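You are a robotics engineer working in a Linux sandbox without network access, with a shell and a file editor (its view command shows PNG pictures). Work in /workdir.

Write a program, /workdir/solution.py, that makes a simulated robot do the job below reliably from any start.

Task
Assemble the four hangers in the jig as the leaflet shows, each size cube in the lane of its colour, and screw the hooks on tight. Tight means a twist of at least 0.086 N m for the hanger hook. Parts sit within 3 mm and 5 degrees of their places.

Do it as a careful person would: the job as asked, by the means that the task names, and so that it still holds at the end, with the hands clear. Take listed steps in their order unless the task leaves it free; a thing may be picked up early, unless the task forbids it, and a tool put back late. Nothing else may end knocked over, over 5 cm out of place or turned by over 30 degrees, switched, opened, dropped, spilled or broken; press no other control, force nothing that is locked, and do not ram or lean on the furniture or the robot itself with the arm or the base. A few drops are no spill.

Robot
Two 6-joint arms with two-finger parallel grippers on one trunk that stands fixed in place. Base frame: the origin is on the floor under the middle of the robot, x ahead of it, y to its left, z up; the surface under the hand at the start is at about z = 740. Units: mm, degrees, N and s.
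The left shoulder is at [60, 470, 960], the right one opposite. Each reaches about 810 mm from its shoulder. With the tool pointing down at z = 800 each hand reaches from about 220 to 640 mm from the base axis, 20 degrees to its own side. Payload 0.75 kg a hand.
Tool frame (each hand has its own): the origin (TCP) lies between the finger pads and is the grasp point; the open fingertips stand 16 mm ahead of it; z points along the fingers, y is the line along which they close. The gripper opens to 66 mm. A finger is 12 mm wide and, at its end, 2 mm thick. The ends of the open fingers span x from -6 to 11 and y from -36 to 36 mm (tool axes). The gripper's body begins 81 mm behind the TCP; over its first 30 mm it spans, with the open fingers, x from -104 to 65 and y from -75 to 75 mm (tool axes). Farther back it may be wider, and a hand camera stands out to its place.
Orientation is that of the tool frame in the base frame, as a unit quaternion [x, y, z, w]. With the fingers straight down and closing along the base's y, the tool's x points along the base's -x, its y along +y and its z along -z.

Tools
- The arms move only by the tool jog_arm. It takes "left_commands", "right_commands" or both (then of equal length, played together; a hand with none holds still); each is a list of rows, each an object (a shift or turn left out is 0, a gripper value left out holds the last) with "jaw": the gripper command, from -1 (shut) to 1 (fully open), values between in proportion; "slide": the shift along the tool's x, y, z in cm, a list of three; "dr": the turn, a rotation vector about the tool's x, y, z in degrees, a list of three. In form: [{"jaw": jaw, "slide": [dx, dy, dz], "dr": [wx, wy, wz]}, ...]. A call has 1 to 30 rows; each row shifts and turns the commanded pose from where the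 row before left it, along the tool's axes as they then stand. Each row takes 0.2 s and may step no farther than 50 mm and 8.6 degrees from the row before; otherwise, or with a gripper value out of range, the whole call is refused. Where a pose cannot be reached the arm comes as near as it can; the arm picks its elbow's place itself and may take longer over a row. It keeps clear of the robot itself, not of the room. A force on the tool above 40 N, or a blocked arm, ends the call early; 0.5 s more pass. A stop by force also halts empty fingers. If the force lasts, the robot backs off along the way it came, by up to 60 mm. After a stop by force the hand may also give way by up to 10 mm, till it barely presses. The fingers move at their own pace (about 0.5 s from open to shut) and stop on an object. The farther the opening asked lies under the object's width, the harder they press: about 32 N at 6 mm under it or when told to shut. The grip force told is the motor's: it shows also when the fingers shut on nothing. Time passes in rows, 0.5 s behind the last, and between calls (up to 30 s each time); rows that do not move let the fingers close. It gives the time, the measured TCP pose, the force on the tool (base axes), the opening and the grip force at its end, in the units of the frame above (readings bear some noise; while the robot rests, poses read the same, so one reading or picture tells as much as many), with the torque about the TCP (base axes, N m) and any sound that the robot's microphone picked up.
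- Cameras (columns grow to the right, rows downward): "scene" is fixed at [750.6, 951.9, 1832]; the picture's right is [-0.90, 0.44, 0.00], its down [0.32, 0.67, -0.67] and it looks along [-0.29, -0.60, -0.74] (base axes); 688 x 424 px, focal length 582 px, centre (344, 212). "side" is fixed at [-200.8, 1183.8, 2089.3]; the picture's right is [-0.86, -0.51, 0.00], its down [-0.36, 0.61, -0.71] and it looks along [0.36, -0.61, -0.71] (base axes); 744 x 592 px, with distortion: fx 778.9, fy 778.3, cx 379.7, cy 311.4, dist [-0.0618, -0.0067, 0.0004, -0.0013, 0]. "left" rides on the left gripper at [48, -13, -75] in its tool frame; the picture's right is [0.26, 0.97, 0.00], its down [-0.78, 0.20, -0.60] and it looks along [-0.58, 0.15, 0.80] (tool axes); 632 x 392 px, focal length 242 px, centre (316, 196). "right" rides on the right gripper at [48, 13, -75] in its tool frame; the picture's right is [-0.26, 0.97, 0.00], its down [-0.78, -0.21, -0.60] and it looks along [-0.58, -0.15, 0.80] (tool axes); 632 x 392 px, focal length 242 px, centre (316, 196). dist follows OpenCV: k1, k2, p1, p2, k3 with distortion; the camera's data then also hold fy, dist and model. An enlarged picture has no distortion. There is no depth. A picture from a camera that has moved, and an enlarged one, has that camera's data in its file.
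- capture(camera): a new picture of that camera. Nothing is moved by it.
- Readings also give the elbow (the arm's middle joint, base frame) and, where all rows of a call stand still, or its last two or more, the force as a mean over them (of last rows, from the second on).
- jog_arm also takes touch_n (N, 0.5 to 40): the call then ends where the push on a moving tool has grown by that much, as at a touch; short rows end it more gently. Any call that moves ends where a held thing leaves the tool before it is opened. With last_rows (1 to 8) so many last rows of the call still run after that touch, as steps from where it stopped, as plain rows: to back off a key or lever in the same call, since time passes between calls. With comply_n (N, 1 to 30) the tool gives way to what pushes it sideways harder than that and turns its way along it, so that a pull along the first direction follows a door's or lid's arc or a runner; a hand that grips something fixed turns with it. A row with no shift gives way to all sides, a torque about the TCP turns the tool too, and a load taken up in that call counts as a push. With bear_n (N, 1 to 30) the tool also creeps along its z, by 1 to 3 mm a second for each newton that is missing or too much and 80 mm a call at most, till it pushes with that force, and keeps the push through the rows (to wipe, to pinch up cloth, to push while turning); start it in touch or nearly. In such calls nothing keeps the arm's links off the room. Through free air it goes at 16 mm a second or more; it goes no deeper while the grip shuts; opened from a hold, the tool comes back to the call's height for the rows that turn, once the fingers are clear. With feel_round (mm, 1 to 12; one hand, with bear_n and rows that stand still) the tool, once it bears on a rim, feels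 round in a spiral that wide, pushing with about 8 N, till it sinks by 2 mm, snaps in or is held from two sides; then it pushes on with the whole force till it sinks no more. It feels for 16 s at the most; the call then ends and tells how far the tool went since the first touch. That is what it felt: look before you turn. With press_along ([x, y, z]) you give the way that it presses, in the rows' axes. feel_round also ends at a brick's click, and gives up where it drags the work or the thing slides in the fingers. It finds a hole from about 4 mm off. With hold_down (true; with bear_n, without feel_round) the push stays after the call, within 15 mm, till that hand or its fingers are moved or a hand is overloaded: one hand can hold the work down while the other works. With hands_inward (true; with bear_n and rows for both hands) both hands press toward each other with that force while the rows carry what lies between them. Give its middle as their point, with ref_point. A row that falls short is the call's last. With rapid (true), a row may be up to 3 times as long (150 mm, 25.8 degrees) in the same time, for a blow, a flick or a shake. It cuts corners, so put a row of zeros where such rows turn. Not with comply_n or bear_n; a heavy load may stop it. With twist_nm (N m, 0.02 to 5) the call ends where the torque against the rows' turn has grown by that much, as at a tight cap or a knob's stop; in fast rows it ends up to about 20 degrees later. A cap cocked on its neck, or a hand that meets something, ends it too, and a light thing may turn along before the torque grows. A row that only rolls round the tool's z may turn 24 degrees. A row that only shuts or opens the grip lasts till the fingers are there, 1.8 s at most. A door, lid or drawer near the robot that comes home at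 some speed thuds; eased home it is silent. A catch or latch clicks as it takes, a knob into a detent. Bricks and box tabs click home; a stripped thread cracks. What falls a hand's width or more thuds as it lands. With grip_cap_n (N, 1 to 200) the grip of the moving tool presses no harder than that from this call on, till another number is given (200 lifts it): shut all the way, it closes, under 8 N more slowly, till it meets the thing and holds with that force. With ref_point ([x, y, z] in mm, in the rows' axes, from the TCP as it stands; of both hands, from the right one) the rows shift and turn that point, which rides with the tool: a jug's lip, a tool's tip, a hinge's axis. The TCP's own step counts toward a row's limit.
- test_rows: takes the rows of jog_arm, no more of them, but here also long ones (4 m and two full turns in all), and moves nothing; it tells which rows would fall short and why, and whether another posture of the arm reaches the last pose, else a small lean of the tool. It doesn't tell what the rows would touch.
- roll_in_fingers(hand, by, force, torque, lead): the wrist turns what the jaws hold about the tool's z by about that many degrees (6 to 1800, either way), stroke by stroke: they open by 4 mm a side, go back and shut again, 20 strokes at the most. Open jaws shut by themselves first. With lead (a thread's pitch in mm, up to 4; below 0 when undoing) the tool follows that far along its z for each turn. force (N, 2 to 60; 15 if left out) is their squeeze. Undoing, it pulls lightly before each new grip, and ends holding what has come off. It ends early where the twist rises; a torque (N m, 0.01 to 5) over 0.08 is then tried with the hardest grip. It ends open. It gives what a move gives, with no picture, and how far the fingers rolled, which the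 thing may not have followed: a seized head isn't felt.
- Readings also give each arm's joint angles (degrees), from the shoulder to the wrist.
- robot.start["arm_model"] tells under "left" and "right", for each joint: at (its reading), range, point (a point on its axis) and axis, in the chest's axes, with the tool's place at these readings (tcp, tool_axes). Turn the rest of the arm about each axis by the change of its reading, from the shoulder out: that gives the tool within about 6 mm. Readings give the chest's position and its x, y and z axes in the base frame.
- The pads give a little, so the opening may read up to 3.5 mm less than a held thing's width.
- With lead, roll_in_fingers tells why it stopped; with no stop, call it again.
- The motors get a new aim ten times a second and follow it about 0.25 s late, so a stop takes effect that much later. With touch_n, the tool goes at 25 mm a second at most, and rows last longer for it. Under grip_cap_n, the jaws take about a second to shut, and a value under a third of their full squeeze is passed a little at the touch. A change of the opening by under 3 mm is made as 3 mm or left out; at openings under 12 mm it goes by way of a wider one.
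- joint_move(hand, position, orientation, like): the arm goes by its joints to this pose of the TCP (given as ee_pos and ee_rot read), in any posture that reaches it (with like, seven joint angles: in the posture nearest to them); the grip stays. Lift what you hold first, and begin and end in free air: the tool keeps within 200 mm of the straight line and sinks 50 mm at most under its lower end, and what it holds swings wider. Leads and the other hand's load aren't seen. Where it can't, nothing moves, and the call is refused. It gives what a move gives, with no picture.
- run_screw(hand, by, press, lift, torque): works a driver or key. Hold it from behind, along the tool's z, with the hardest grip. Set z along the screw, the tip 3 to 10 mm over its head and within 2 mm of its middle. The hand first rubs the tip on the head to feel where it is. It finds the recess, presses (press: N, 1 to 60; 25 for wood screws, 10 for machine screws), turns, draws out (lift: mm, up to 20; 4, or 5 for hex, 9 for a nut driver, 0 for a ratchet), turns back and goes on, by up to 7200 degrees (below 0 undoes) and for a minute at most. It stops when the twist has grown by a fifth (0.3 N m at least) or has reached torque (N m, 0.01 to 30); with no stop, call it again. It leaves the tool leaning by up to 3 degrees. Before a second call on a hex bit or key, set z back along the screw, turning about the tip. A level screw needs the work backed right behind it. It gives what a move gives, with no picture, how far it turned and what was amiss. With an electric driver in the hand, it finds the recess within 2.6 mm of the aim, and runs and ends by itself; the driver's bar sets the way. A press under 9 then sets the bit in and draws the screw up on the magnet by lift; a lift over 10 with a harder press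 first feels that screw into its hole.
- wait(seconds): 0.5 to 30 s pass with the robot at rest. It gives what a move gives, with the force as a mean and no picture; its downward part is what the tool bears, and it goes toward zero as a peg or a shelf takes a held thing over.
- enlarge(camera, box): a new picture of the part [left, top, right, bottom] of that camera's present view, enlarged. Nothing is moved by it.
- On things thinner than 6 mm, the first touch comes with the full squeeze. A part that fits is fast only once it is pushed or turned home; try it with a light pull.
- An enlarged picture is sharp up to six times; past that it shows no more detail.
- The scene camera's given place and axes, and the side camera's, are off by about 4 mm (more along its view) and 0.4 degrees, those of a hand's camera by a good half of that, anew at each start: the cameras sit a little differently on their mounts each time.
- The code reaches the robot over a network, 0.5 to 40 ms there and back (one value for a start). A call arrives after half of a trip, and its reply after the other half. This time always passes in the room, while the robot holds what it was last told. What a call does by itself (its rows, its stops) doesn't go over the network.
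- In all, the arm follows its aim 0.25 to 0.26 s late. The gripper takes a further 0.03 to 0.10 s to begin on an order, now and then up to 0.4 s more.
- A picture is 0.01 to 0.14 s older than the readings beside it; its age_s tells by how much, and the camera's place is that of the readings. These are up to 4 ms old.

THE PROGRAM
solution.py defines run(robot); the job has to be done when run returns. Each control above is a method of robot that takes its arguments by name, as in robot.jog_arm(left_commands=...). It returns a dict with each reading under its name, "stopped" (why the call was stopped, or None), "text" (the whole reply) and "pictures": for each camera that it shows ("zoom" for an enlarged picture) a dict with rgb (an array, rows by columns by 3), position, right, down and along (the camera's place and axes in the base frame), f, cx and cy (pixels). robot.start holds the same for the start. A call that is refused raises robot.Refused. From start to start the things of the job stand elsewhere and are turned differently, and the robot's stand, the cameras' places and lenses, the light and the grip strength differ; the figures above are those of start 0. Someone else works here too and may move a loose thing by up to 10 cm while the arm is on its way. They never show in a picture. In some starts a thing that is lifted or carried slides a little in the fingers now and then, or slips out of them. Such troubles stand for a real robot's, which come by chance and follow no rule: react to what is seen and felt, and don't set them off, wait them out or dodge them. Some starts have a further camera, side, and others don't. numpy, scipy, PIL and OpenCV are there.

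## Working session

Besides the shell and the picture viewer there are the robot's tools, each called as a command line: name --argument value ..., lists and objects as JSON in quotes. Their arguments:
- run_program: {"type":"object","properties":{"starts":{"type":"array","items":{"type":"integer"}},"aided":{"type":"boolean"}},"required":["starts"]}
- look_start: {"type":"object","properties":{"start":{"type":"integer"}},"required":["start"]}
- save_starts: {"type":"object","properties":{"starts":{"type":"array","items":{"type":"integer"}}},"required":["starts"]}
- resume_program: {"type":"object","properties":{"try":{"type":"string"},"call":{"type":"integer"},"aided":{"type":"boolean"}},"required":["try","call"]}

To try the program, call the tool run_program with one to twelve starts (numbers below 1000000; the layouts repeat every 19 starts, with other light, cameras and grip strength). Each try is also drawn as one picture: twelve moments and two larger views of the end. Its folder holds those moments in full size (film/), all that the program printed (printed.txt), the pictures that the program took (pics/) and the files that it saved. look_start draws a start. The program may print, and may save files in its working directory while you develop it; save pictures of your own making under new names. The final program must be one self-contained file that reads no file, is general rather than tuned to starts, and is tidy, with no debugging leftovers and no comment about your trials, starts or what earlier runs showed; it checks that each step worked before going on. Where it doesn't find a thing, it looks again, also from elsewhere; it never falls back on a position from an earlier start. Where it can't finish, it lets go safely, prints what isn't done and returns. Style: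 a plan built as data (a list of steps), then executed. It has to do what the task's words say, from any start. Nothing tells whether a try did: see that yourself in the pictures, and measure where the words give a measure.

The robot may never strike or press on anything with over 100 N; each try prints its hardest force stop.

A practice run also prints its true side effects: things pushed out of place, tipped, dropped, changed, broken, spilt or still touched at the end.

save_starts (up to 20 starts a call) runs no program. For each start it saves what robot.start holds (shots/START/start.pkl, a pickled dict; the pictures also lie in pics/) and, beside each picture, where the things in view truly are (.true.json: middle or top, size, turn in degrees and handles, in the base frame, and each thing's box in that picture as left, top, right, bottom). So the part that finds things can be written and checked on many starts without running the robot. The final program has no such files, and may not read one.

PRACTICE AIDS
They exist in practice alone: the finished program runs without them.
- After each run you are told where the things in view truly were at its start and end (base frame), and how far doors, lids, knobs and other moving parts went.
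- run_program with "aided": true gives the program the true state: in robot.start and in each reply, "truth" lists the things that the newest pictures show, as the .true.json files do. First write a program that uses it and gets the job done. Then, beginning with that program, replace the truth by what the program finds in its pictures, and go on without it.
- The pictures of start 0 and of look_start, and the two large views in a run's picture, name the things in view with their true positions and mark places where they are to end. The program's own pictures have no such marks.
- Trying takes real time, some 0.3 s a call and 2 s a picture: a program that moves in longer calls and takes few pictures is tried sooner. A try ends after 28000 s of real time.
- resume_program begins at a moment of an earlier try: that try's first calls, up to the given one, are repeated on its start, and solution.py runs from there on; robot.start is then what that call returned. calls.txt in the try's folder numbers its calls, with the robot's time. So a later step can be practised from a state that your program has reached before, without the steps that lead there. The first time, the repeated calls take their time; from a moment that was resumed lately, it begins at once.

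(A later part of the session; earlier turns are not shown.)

```bash
cd /workdir; cat dev/full.py dev/debug.py dev/aid.py dev/lib.py dev/stats.py mk.sh p.sh /tmp/sub.py
```

```text
def steps(job):
    C=job.cell
    yield 'calibrate',C.calibrate
    yield 'survey',job.eyes.survey
    yield 'jig',job.bring_jig_in_reach
    for kind,arm in(('bar',C.left),('yoke',C.right),('cube',C.left),('hook',C.right)):
        for colour in job.far_first(arm):
            yield f'{kind}_{colour}',lambda:job.fit(kind,colour)
            if kind=='hook': yield f'screw_{colour}',lambda:job.tighten(colour)
    yield 'park',job.park
def run(robot):
    if RESUME:
        (job,done),robot=restore(RESUME,robot);ROBOT[0]=robot
    else: robot=ROBOT[0]=Counting(robot);job=Job(robot);done=[]
    failed=set()
    for name,act in steps(job):
        if name in done or name.split('_')[-1] in failed: continue
        for attempt in range(4):
            try: job.free_hands();act();break
            except Trouble as e:
                log('TROUBLE',name,e);scene(robot,min(job.cell.arms,key=lambda A:A.tcp[2,3]).tcp[:3,3]-30*UP,3)
                checkpoint(f'{name}_t{attempt}',(job,done),robot)
        else:
            print('FAILED',name);failed.add(name.split('_')[-1])
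            if '_' not in name or any(A.load for A in job.cell.arms): return
            continue
        done.append(name);checkpoint(name,(job,done),robot)
        if name==STOP: return
    scene(robot,job.cell.jig.place+60*UP,4)
    print('END t',robot.t,'failed',failed)

# ---- dev only
import pickle,sys,types,os,time
def _register():
    m=types.ModuleType('<run_path>');m.__dict__.update(globals());sys.modules['<run_path>']=m
class Counting:
    def __init__(s,robot,n=0): s._r=robot;s.n=n;s.start=robot.start;s.Refused=robot.Refused;s.t=0;s.last=None
    def __getattr__(s,k):
        f=getattr(s._r,k)
        def g(**kw):
            s.n+=1;r=f(**kw);s.t=r.get('t',s.t);s.last=r;return r
        return g
class _P(pickle.Pickler):
    def persistent_id(s,o): return 'robot' if isinstance(o,Counting) else None
def checkpoint(name,obj,robot):
    _register()
    with open(f'ck_{name}.pkl','wb') as f: _P(f).dump((obj,robot.n,robot.start))
    with open('log.txt','a') as f: print(f'[{name} call {robot.n} t {robot.t:.0f} cpu {time.process_time():.0f}]',file=f)
def restore(path,robot):
    _register();R=Counting(robot)
    class U(pickle.Unpickler):
        def persistent_load(s,p): return R
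    obj,R.n,R.start=U(open(path,'rb')).load();return obj,R
np.set_printoptions(precision=2,suppress=True,linewidth=200)

ROBOT=[None];NFIT=[0]
def log(*a):
    head=f'{ROBOT[0].t:5.0f} {ROBOT[0].n:4d} f{NFIT[0]}'
    with open('log.txt','a') as f: print(head,*a,file=f)
    if any(w in str(a[0]) for w in('TROUBLE','STUCK','DRAW','NOT')): print(head,*a,flush=True)
def scene(robot,P,k=6,cam='scene'):
    c=robot.start['pictures'].get(cam)
    if c is None: return
    X=np.array(P)-c['position'];u=c['cx']+c['f']*(X@c['right'])/(X@c['along']);w=c['cy']+c['f']*(X@c['down'])/(X@c['along'])
    H,W=c['rgb'].shape[:2]
    try: robot.enlarge(camera=cam,box=[u-W/2/k,w-H/2/k,u+W/2/k,w+H/2/k])
    except Exception as e: print(e)
_track=track
def track(sights,pieces,spread,tries=48):
    f=_track(sights,pieces,spread,tries);NFIT[0]+=1
    def png(v):
        if not hasattr(v,'file'): v.file=f'v{NFIT[0]}_{id(v)%100000}.png';cv2.imwrite('fit_'+v.file,v.rgb.astype(np.uint8),[cv2.IMWRITE_PNG_COMPRESSION,1])
        return v.file
    P=lambda ps:[(p.corners,p.radius,p.paint) for p in ps]
    rec=dict(n=NFIT[0],who=sys._getframe(1).f_code.co_name,pieces=P(pieces),spread=spread,nudge=f.nudge,share=f.share,call=ROBOT[0].n,
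        sights=[dict(file=png(s.view),f=s.view.f,c=s.view.centre+.5,cam=s.view.pose,fingers=(s.view.fingers.pose,P(s.view.fingers.pieces)),pose=s.pose.copy(),label=type(s)!=Sight,
                     screens=[(t.kind,t.pose.copy(),None if t.pieces is SHAPES.get(t.kind) else P(t.pieces)) for t in s.screens]) for s in sights])
    with open('fits.pkl','ab') as o: pickle.dump(rec,o)
    return f
_play=Arm.play
def _logged(s,rows,**o):
    t=ROBOT[0].t
    try: _play(s,rows,**o)
    finally:
        with open('moves.txt','a') as f: print(f'{ROBOT[0].n:4d} {s.side[0]} {sys._getframe(2).f_code.co_name[:7]:7s} n{len(rows):2d} dt{ROBOT[0].t-t:4.1f} q',(s.q/RAD).round(1),'miss',((s.q-s.wish)/RAD).round(2),'mm',(s.tcp[:3,3]-s.tool(s.wish)[:3,3]).round(1),'F',s.force,file=f)
Arm.play=_logged
_lookd=look
def look(arm,target=None,span=None):
    v=_lookd(arm,target,span)
    if sys._getframe(1).f_code.co_name=='scout':
        with open('scouts.pkl','ab') as o: pickle.dump(dict(call=ROBOT[0].n,rgb=v.rgb.astype(np.uint8),f=v.f,c=v.centre+.5,pose=v.pose,tcp=arm.tcp,opening=arm.opening),o)
    return v
import glob,pickle,json,sys,time,os
from PIL import Image
for _f in sorted(glob.glob('/workdir/src/*.py')): exec(compile(open(_f).read(),_f,'exec'))
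np.set_printoptions(precision=2,suppress=True,linewidth=180)
def loadpic(p):
    c=json.load(open(p[:-4]+'.json'));c['rgb']=np.array(Image.open(p).convert('RGB'));return c
def overlay(view,items,scale=1,gamma=1):
    im=cv2.resize((255*(view.rgb[...,::-1]/255)**gamma).astype(np.uint8),None,fx=scale,fy=scale,interpolation=cv2.INTER_CUBIC)
    for it in items:
        pieces,T=it[:2];col=it[2] if len(it)>2 else (255,0,255)
        P,n,o=outline(view,pieces,T,5/scale);P=P[~Obstacles([view.fingers]).hide(view.eye,apply(T,P))]
        for p in view.project(apply(T,P)): cv2.circle(im,tuple(np.round((p+.5)*scale-.5).astype(int)),0 if scale<2 else 1,col,-1)
    return im
def sheet(ims,out,cols=3):
    ims=list(ims);h=max(i.shape[0] for i in ims);w=max(i.shape[1] for i in ims)
    S=np.zeros((h*((len(ims)+cols-1)//cols),w*cols,3),np.uint8)
    for k,i in enumerate(ims): S[k//cols*h:k//cols*h+i.shape[0],k%cols*w:k%cols*w+i.shape[1]]=i
    cv2.imwrite(out,S)
def view_of(s):
    return View(dict(rgb=s['rgb'],f=s['f'],cx=s['c'][0],cy=s['c'][1]),s['pose'],Thing('f',s['tcp'],pieces=finger_pieces(s['opening']+(1.5 if 1<s['opening']<17 else 0))))
def shots(run): return pickle.load(open(f'/workdir/runs/{run}/shots.pkl','rb'))
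def rectify(v,T,xs,ys,res=.5):
    X,Y=np.meshgrid(np.arange(*xs,res),np.arange(*ys,res));P=apply(T,np.stack([X,Y,0*X],-1))
    im=sample(v.rgb,v.project(P));im[v.depth(P)<10]=0;return im[::-1,:,::-1].astype(np.uint8).copy()
def ticks(im,xs,ys,res,step=10):
    H=im.shape[0]
    for x in range(int(math.ceil(xs[0]/step))*step,int(xs[1]),step):
        for y in range(int(math.ceil(ys[0]/step))*step,int(ys[1]),step):
            p=(int(round((x-xs[0])/res)),H-1-int(round((y-ys[0])/res)));cv2.circle(im,p,1,(255,0,255) if x%50 or y%50 else (255,255,0),-1)
            if x%50==0 and y%50==0: cv2.putText(im,f'{x},{y}',(p[0]+2,p[1]-2),0,.35,(255,0,0),1)
    return im
def shape_fit(sets,make,p0,names=None,spread=(3,1,3,3,4,3),rounds=3,show=True):
    """sets: list of (list of sights, H) ; make(p)->pieces. Joint fit of shape parameters and one nudge per set."""
    p=np.array(p0,float)
    for it in range(rounds):
        rowsA=[];rowsb=[];xs=[];info=[]
        for k,(sights,H) in enumerate(sets):
            pcs=[q.moved(H) for q in make(p)];f=track(sights,pcs,spread);xs.append(f.nudge);info.append(f)
            for s in sights:
                v=s.view;T=nudged(s.pose,f.nudge)
                P,n,pa=outline(v,pcs,T,3);ok=~Obstacles([v.fingers,*s.screens]).hide(v.eye,apply(T,P));P,n,pa=P[ok],n[ok],pa[ok]
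                if len(P)<5: continue
                px=v.project(apply(T,P));per=v.f/v.depth(apply(T,P))
                off,st=steps_across(v,px,n,pa,np.maximum(.6*per,2.5));j=np.argmax(st*np.exp(-.5*(off/np.maximum(.3*per,1)[:,None])**2),1)
                off=off[np.arange(len(j)),j];st=st[np.arange(len(j)),j]
                J=slopes(lambda y:(v.project(apply(nudged(s.pose,y),P))*n).sum(1),f.nudge)
                Jp=np.zeros((len(P),len(p)))
                for a in range(len(p)):
                    q=p.copy();q[a]+=.1;P2,n2,pa2=outline(v,[u.moved(H) for u in make(q)],T,.7);px2=v.project(apply(T,P2))
                    d=np.linalg.norm(px[:,None]-px2[None],axis=2)+100*(n@n2.T<.8)+100*(pa[:,None]!=pa2[None]);m=d.argmin(1)
                    Jp[:,a]=((px2[m]-px)*n).sum(1)/.1*(d.min(1)<8)
                w=np.sqrt(st/(1+(off/np.maximum(.15*per,.7))**2))/.7
                A=np.zeros((len(P),len(p)+6*len(sets)));A[:,:len(p)]=Jp;A[:,len(p)+6*k:len(p)+6*k+6]=J
                rowsA.append(A*w[:,None]);rowsb.append(off*w)
        sp=np.r_[np.ones(len(p)),np.tile(np.array(spread)*[1,1,1,RAD,RAD,RAD],len(sets))]/2
        A=np.vstack(rowsA+[np.diag(1/sp)]);b=np.r_[np.concatenate(rowsb),np.r_[p0-p,-np.concatenate(xs)]/sp]
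        d=np.linalg.lstsq(A,b,rcond=None)[0];p=p+d[:len(p)];sd=np.sqrt(np.diag(np.linalg.inv(A.T@A)))[:len(p)]*2
        if show: print(it,p,'+-',sd,'rms',np.sqrt(np.mean((b-A@d)**2)).round(2))
    for f in info: print('   ',f.nudge[:3],f.nudge[3:]/RAD,round(f.share,2))
    return p,info
def held_set(ss):
    return [Sight(view_of(s),s['tcp']@pose(p=(2.5,0,11))) for s in ss],inv(pose(p=(2.5,0,11)))@ss[0]['hold']
def fits(run):
    out={}
    with open(f'/workdir/runs/{run}/fits.pkl','rb') as f:
        while True:
            try: r=pickle.load(f)
            except EOFError: return out
            r['run']=run;out[r['n']]=r
def unfold(r):
    P=lambda ps:[Piece(*p) for p in ps];S=[]
    for s in r['sights']:
        v=View(dict(rgb=cv2.imread(f"/workdir/runs/{r['run']}/fit_{s['file']}"),f=s['f'],cx=s['c'][0],cy=s['c'][1]),s['cam'],Thing('f',s['fingers'][0],pieces=P(s['fingers'][1])))
        S.append((LabelSight if s['label'] else Sight)(v,s['pose'],[Thing(k,T,pieces=p and P(p)) for k,T,p in s['screens']]))
    return S,P(r['pieces']),r['spread']
def draw(s,pcs,x,text='',before=True):
    v=s.view;im=v.rgb[...,::-1].astype(np.uint8).copy()
    for y,col in ((0*x,(255,200,0)),(x,(255,0,255)))[0 if before else 1:]:
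        T=nudged(s.pose,y);P=apply(T,outline(v,pcs,T,5)[0])
        if len(P):
            for p in v.project(P[~Obstacles([v.fingers,*s.screens]).hide(v.eye,P)]): cv2.circle(im,tuple(np.round(p).astype(int)),1,col,-1)
    cv2.putText(im,text,(4,385),0,.6,(0,255,255),2);return im
def show(run,ns,out='/tmp/s.png',cols=3,most=2,redo=False):
    F=fits(run);ims=[]
    for n in ns:
        r=F[n];S,pcs,sp=unfold(r);x,sh=r['nudge'],r['share']
        if redo: f=track(S,pcs,sp);x,sh=f.nudge,f.share
        ims+=[draw(s,pcs,x,f"{n} {r['who']} {sh:.2f}") for s in [s for s in S if type(s)==Sight][:most]]
    sheet(ims,out,cols)
def load_ck(path):
    import types
    m=types.ModuleType('<run_path>');m.__dict__.update(globals());sys.modules['<run_path>']=m
    class U(pickle.Unpickler):
        def persistent_load(s,p): return None
    (job,done),n,start=U(open('/workdir/runs/'+path,'rb')).load();return job
def scouts(run):
    out=[]
    with open(f'/workdir/runs/{run}/scouts.pkl','rb') as f:
        while True:
            try: r=pickle.load(f)
            except EOFError: return out
            v=View(dict(rgb=r['rgb'],f=r['f'],cx=r['c'][0],cy=r['c'][1]),r['pose'],Thing('f',r['tcp'],pieces=finger_pieces(r['opening'])));v.call=r['call'];out.append(v)
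log=lambda *a:print(*a)
def kabsch(a,b):
    ca,cb=a.mean(0),b.mean(0);U,_,V=np.linalg.svd((b-cb).T@(a-ca));R=U@np.diag([1,1,np.linalg.det(U@V)])@V;return pose(R,cb-R@ca)
def kind_of(pcs): return {7:'bar',15:'yoke',3:'cube',11:'hook'}.get(len(pcs))
def carries(run):
    F=fits(run);out=[];last=None
    for n,r in F.items():
        if r['who'] in('<genexpr>','check_hold','<listcomp>') and len(r['pieces']) in (7,15,3,11) and r['spread'][1]==.7:
            if last and last['call']==r['call']: continue
            if not last or any(F[k]['who']=='measure' for k in range(last['n'],n)): out.append([])
            out[-1].append(r);last=r
    return out
def hold_of(r):
    S,pcs,_=unfold(r);k=kind_of(pcs);tcp=S[0].view.fingers.pose
    return k,S,tcp,inv(tcp)@S[0].pose@kabsch(np.concatenate([p.corners for p in SHAPES[k]]),np.concatenate([p.corners for p in pcs])),pcs[0].paint
import sys,glob,re,collections
for run in sorted(sum((glob.glob(f'/workdir/runs/{a}*') for a in sys.argv[1:]),[])):
    try: L=open(run+'/log.txt').read().splitlines()
    except: continue
    out=[];cur=None
    for l in L:
        l=re.sub(r'\s+',' ',l)
        m=re.search(r'f\d+ (bar|yoke|cube|hook) \w+: (\w)',l)
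        if m: cur=dict(k=m[1][0]+m[2],p=0,s='',x='');out.append(cur)
        elif cur is None: pass
        elif ' peck ' in l: cur['p']+=1
        elif ' stud ' in l and '[' in l: w=l.split();cur['s']+=f'({w[-3][1:]},{w[-1]})'
        elif 'STUCK' in l: cur['x']+='S'
        elif 'TROUBLE' in l: cur['x']+='D' if 'left the tool' in l else 'T'
        elif 'NOT THERE' in l: cur['x']+='N'
        elif ' turns ' in l: cur['x']+='t'+l.split()[4][:3]
    print(run.split('/')[-1],' '.join(f"{c['k']}{c['p']}{c['s']}{c['x']}" for c in out))
#!/bin/bash
# mk.sh probe [checkpoint-file] [last step]
cd /workdir; (cat src/*.py dev/debug.py dev/aid.py; echo "RESUME='${2:+/workdir/runs/$2}';STOP='$3'"; cat dev/$1.py) > solution.py; python3 -m py_compile solution.py
#!/bin/bash
# p.sh RUN [grep-v pattern]
f=/workdir/runs/$1/log.txt; [ -f $f ] || f=/workdir/runs/$1/printed.txt
sed 's/  */ /g;s/np.float64//g;s/\[ /[/g' $f | grep -v -E "${2:-XXXX}" | cut -c1-150
def sub(f,a,b):
    f='/workdir/'+f;s=open(f).read();assert s.count(a)==1,(f,a,s.count(a));open(f,'w').write(s.replace(a,b))
def cut(f,a,b,new):
    f='/workdir/'+f;s=open(f).read();i=s.index(a);j=s.index(b,i) if b else len(s);open(f,'w').write(s[:i]+new+s[j:])
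```

View /workdir/start0/pics/000_scene.png

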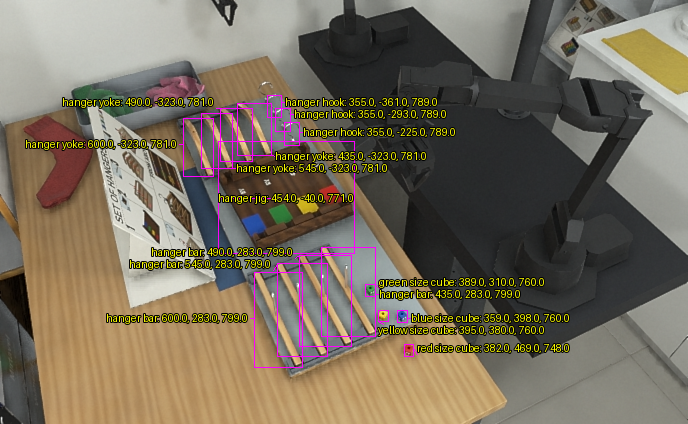

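```bash
cd /workdir; python3 dev/stats.py 032; ls runs | tail -8; for r in 2 3 6; do ./p.sh 032_start$r | awk '/hook (red|yellow|green|blue):/{p=1} p' | grep -E "hook (red|yellow|green|blue):|stud|peck|down" | cut -c1-110; done
```

```text
032_start0 bl1S bl1 bl1 bl1 yr1(.79,2) yr1(.78,2) yr1(.73,2) yr1(.78,2) cl1(.78,2) cl1(.85,2) cl1(.79,2) cl0DT cl1(.76,2) hr3(.74,2)t6.1 hr2(.71,2)t6.1 hr16(.63,2)TDT hr0(.37,2)(.34,2)T
032_start2 bl2 bl1 bl1 bl1 yr1(.83,1)SSSSSST yr1(.8,1) yr1(.81,1) yr1(.88,1) yr1(.8,2) cl0 cr1(.76,2) cl1(.76,2) cl1(.81,2) cl1(.8,2) hr16(.61,1)T hr16(.56,1)T hr2(.78,1)t6.1 hr2(.83,2)t6.1 hr2(.82,2)t6.2 hr2(.83,2)t6.2
032_start3 bl1 bl1 bl1 bl1 yr1(.76,2) yr1(.8,2) yr1(.82,2) yr1(.75,2) cl0 cl1(.8,2) cl0 cl1(.76,2) cl1(.86,2) cl0T cl0T cl0T cl0T hr2(.82,2)t7.1 hr2(.84,2)t8.2Tt0.4 hr2(.76,2)t6.6
032_start5 bl1 bl1 bl1 bl1 yr1(.82,1) yr1(.86,1) yr1(.75,2) yr1(.75,2) cl1(.79,2)TTTT cl1(.81,2) cl0 cl1(.77,2) hr2(.65,2)t6.1 hr2(.77,2)t7.2 hr2(.74,2)t6.2
032_start6 bl1SSSSSSTSSSSSSTSSSSSSTT
032_start9 bl1 bl2SSST bl1 bl1 bl1SSST bl0DTT
030_start9
031_start9
032_start0
032_start2
032_start3
032_start5
032_start6
032_start9
 711 557 f317 hook red: right from [354.93 -294.15 752.01] to [479.08 51.02 852.2 ] tilt 30 30 cost 1.75
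 745 576 f328 stud [0.56 -0.25 -0.04] [-0.09 0.15 -0. ] 0.61 35 1
 751 584 f332 peck [2.8 0. ] [2.05 1.27 0.18] [0.2 0.8 4.4]
 754 588 f332 peck [0. 0.] [-0.26 1.18 -0.06] [-3.2 -2.9 6.4]
 756 591 f332 peck [0. -0.25] [0.7 1. 0.19] [0. 0.5 5.3]
 760 595 f332 peck [0. -0.25] [-0.09 2.36 0.38] [-1. 0.7 4.8]
 762 598 f332 peck [0. -0.25] [-0.22 0.09 0.07] [-2.2 -2.5 4.8]
 765 601 f332 peck [0.25 -0.5 ] [-0.14 0.66 0.23] [-3.2 -4.2 6.9]
 770 607 f332 peck [0.25 -0.75] [-0.72 1.57 0.32] [-2. -1.5 5.2]
 772 610 f332 peck [0.25 -0.75] [-0.26 2.37 0.22] [0. 2.3 9.3]
 777 616 f332 peck [0.25 -0.75] [0.08 2.01 0.13] [-0.7 1. 5. ]
 782 622 f332 peck [0.25 -0.75] [0.15 2.11 0. ] [1.2 4.2 5.6]
 784 625 f332 peck [0.25 -0.75] [0.16 -0.03 0.16] [-0.5 0.5 4.5]
 787 628 f332 peck [0.25 -1. ] [-0.45 -0.31 0.49] [-1.4 0.4 5.4]
 792 634 f332 peck [0.5 -1. ] [0.31 1.69 0.21] [-0.7 -0.4 5.4]
 796 640 f332 peck [0.5 -1. ] [0.19 0.21 0.09] [-2.4 -2.9 4.9]
 799 643 f332 peck [0.5 -1. ] [-0.07 0.39 0.14] [0.4 1.7 5.4]
 803 648 f332 peck [0.5 -1.25] [0.3 0.58 0.31] [0.5 1.1 3.5]
 823 660 f336 down 6.8 [-0.45 0.02 7.22] [-1.4 -0.2 0.8]
 824 661 f336 down -3 [0.65 0.77 -1.26] [-2.5 -1.7 3. ]
 825 662 f336 down -5.3 [0.74 0.7 -1.29] [-0.7 -0.6 10.2]
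 830 665 f336 hook red: right from [354.94 -361.81 752.02] to [479.08 51.02 852.2 ] tilt 30 30 cost 1.75
 859 685 f347 stud [0.26 -0.1 -0.07] [0.35 0.35 -0. ] 0.56 58 1
 866 693 f351 peck [2.8 0. ] [1.52 2.94 0.07] [0.9 0.8 6.9]
 869 697 f351 peck [0. 0.] [0.03 1.74 0.09] [-0.8 0.3 6.1]
 874 703 f351 peck [0. 0.] [-0.25 3.92 0.06] [0.6 2.9 9.6]
 878 708 f351 peck [0. 0.] [0.02 2.52 0.33] [-0.3 0.6 4.3]
 881 712 f351 peck [0. 0.] [-0.46 2.7 0.26] [-0.9 0.5 5.8]
 884 715 f351 peck [0. 0.] [0.08 2.02 0.41] [-0.5 0.3 4.5]
 886 718 f351 peck [0. 0.] [0.23 3.04 0.05] [0.4 2.3 8.1]
 889 721 f351 peck [0. 0.] [1.13 2.1 0.17] [-1.5 -0.9 6.7]
 891 724 f351 peck [0. 0.] [-1.14 0.45 0.08] [-2.4 -3.7 5.2]
 894 727 f351 peck [0. 0.] [-0.23 2.68 0.1 ] [0.1 -0.6 6.5]
 898 733 f351 peck [0. 0.] [0.01 2.04 -0.11] [0.6 0.7 5.8]
 903 739 f351 peck [0. 0.] [-0.3 2.53 0.13] [1. 1.1 5.8]
 906 742 f351 peck [0. 0.] [-0.25 -0.13 -0.04] [-3.7 -4.1 5.9]
 910 748 f351 peck [0.5 0. ] [0.26 3.24 0.37] [0.4 1.6 9.2]
 913 751 f351 peck [0.5 0. ] [0.58 2.45 0.17] [-0.7 0. 7.4]
 915 754 f351 peck [0.5 0. ] [0.19 3.97 -0.07] [1.3 2.9 9.8]
 936 766 f355 down 5.8 [0.01 0.6 6.72] [-1. -0.3 0.7]
 937 767 f355 down -3 [0.78 0.44 -0.56] [-3.1 -1.3 5.4]
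 942 770 f355 hook red: right from [370.85 -295.12 752.02] to [479.08 51.02 852.2 ] tilt 30 30 cost 1.75
 970 790 f366 stud [-1.24 3.14 0.44] [-0.44 -0.16 0. ] 0.78 61 1
 977 798 f370 peck [2.8 0. ] [2.33 0.32 -0.22] [0.6 1.5 2.9]
 981 802 f370 peck [0. 0.] [-0.66 -0.16 -3.66] [-2.2 -4.5 2.4]
 982 803 f370 down -3.9 [0.08 0.46 -0.02] [-0.5 1.3 5.2]
 1112 878 f372 hook yellow: right from [355.23 -429.72 752.01] to [479.61 -19.88 852.2 ] tilt 20 20 cost 1.58
 1146 901 f383 stud [-2.2 1.25 -1.58] [-0.13 0.02 0. ] 0.83 74 2
 1152 907 f387 peck [2.8 0. ] [1.79 4.35 0.53] [-1.7 0.4 9.9]
 1155 911 f387 peck [0. 0.] [0.12 -0.77 -2.59] [0.9 1. 4.4]
 1155 912 f387 down -3.6 [0.12 0.39 0.3 ] [-1.8 -1.1 5.5]
 1279 986 f389 hook green: right from [354.63 -226.46 752.01] to [479.99 -89.39 852.2 ] tilt 10 10 cost 1.52
 1304 1005 f400 stud [-0.17 -0.55 -1.77] [0.38 -0.53 -0. ] 0.82 82 2
 1310 1013 f404 peck [2.8 0. ] [3.53 1.97 0.62] [-1.5 -0.8 6.8]
 1313 1016 f404 peck [0. 0.] [-0.1 0.29 -2.49] [-0.1 -0.4 5.6]
 1314 1017 f404 down -3.6 [0.14 1.24 0.22] [-1.5 -0.3 7.3]
 1439 1093 f406 hook blue: right from [370.66 -363.07 752.03] to [478.36 -159.02 852.2 ] tilt 0 0 cost 1.5
 1460 1112 f417 stud [0.48 1.53 -1.45] [0.21 0.11 -0. ] 0.83 95 2
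 1466 1118 f421 peck [2.8 0. ] [2.23 0.06 -0.39] [-0.9 -2.2 7. ]
 1470 1123 f421 peck [0. 0.] [0.39 0.36 -3.84] [-1.5 0.6 10.2]
 1471 1124 f421 down -3.9 [0.29 0.45 -0.06] [-2.3 -0.1 13.8]
 660 497 f285 hook blue: right from [355.78 -228.9 752.01] to [572.73 -27.91 852.2 ] tilt 40 40 cost 1.85
 686 518 f296 stud [1.38 -1.11 -1.6 ] [0.33 0.11 -0. ] 0.82 132 2
 690 523 f300 peck [0.04 2.8 ] [0.72 2.84 0.66] [0.4 0.5 3. ]
 695 529 f300 peck [0. 0.] [-0.19 -0.31 -2.69] [0.7 0. 2.3]
 696 530 f300 down -3.9 [0.63 0.02 -0.14] [0.1 1. 4.5]
 828 611 f302 hook green: right from [353.73 -366.19 752. ] to [502.73 -28.2 852.2 ] tilt 20 20 cost 1.59
 857 631 f313 stud [0.59 -2.45 -0.73] [-0.1 -0.01 0. ] 0.84 63 2
 862 637 f317 peck [0.04 2.8 ] [3.51 3.42 -0.14] [0.9 1.2 7.2]
 865 641 f317 peck [0. 0.] [0.32 -0.19 -3.62] [-1. -1.4 5.6]
 866 642 f317 down -4.0 [2.32 0. 0.05] [1.2 0.7 8.3]
 1033 749 f320 hook yellow: right from [352.5 -434.89 752.01] to [432.83 -27.61 852.2 ] tilt 10 10 cost 1.52
 1064 772 f331 stud [-0.14 -2.12 -1.34] [-0.53 -0.04 0. ] 0.76 83 2
 1071 780 f335 peck [0.04 2.8 ] [1.4 2.76 0.31] [0.6 0.9 4.7]
 1074 785 f335 peck [0. 0.] [0.76 0.83 -3.24] [1.7 1.7 7.7]
 1075 786 f335 down -4.0 [2.28 0.18 -0.01] [-3.3 -5. 3. ]
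```

```bash
cd /workdir; grep -h "left the tool" runs/03*/log.txt | cut -c1-200 | head -8; grep -h TROUBLE runs/0[23]*/log.txt | sed 's/.*TROUBLE [a-z_]* //' | cut -c1-110 | sort | uniq -c | sort -rn | head -20; df -h /workdir | tail -1; du -sh runs
```

```text
  576  441 f256 TROUBLE cube_red the left arm was stopped: stopped in row 14 (left hand): the held thing left the tool; the commanded pose is now the measured one
 1059  796 f326 TROUBLE hook_yellow the right arm was stopped: stopped in row 9 (right hand): the held thing left the tool; the commanded pose is now the measured one
  375  306 f213 TROUBLE bar_blue the left arm was stopped: stopped in row 7 (left hand): the held thing left the tool; the commanded pose is now the measured one
      4 the left arm does not reach
      4 the cube was not where it had been
      4 the cube is out of reach
      3 the hook does not go on
      3 the bar stops short of its place
      2 there is nothing under the bar
      1 the yoke stops short of its place
      1 the stud is not to be seen
      1 the right arm was stopped: stopped in row 9 (right hand): the held thing left the tool; the commanded pose is 
      1 the left arm was stopped: stopped in row 7 (left hand): the held thing left the tool; the commanded pose is no
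      1 the left arm was stopped: stopped in row 14 (left hand): the held thing left the tool; the commanded pose is n
      1 the hook slipped out of the fingers
      1 the hook does not get tight
      1 the cube slipped out of the fingers
/dev/vda        252G  5.0G   77G   7% /
3.3G	runs
```

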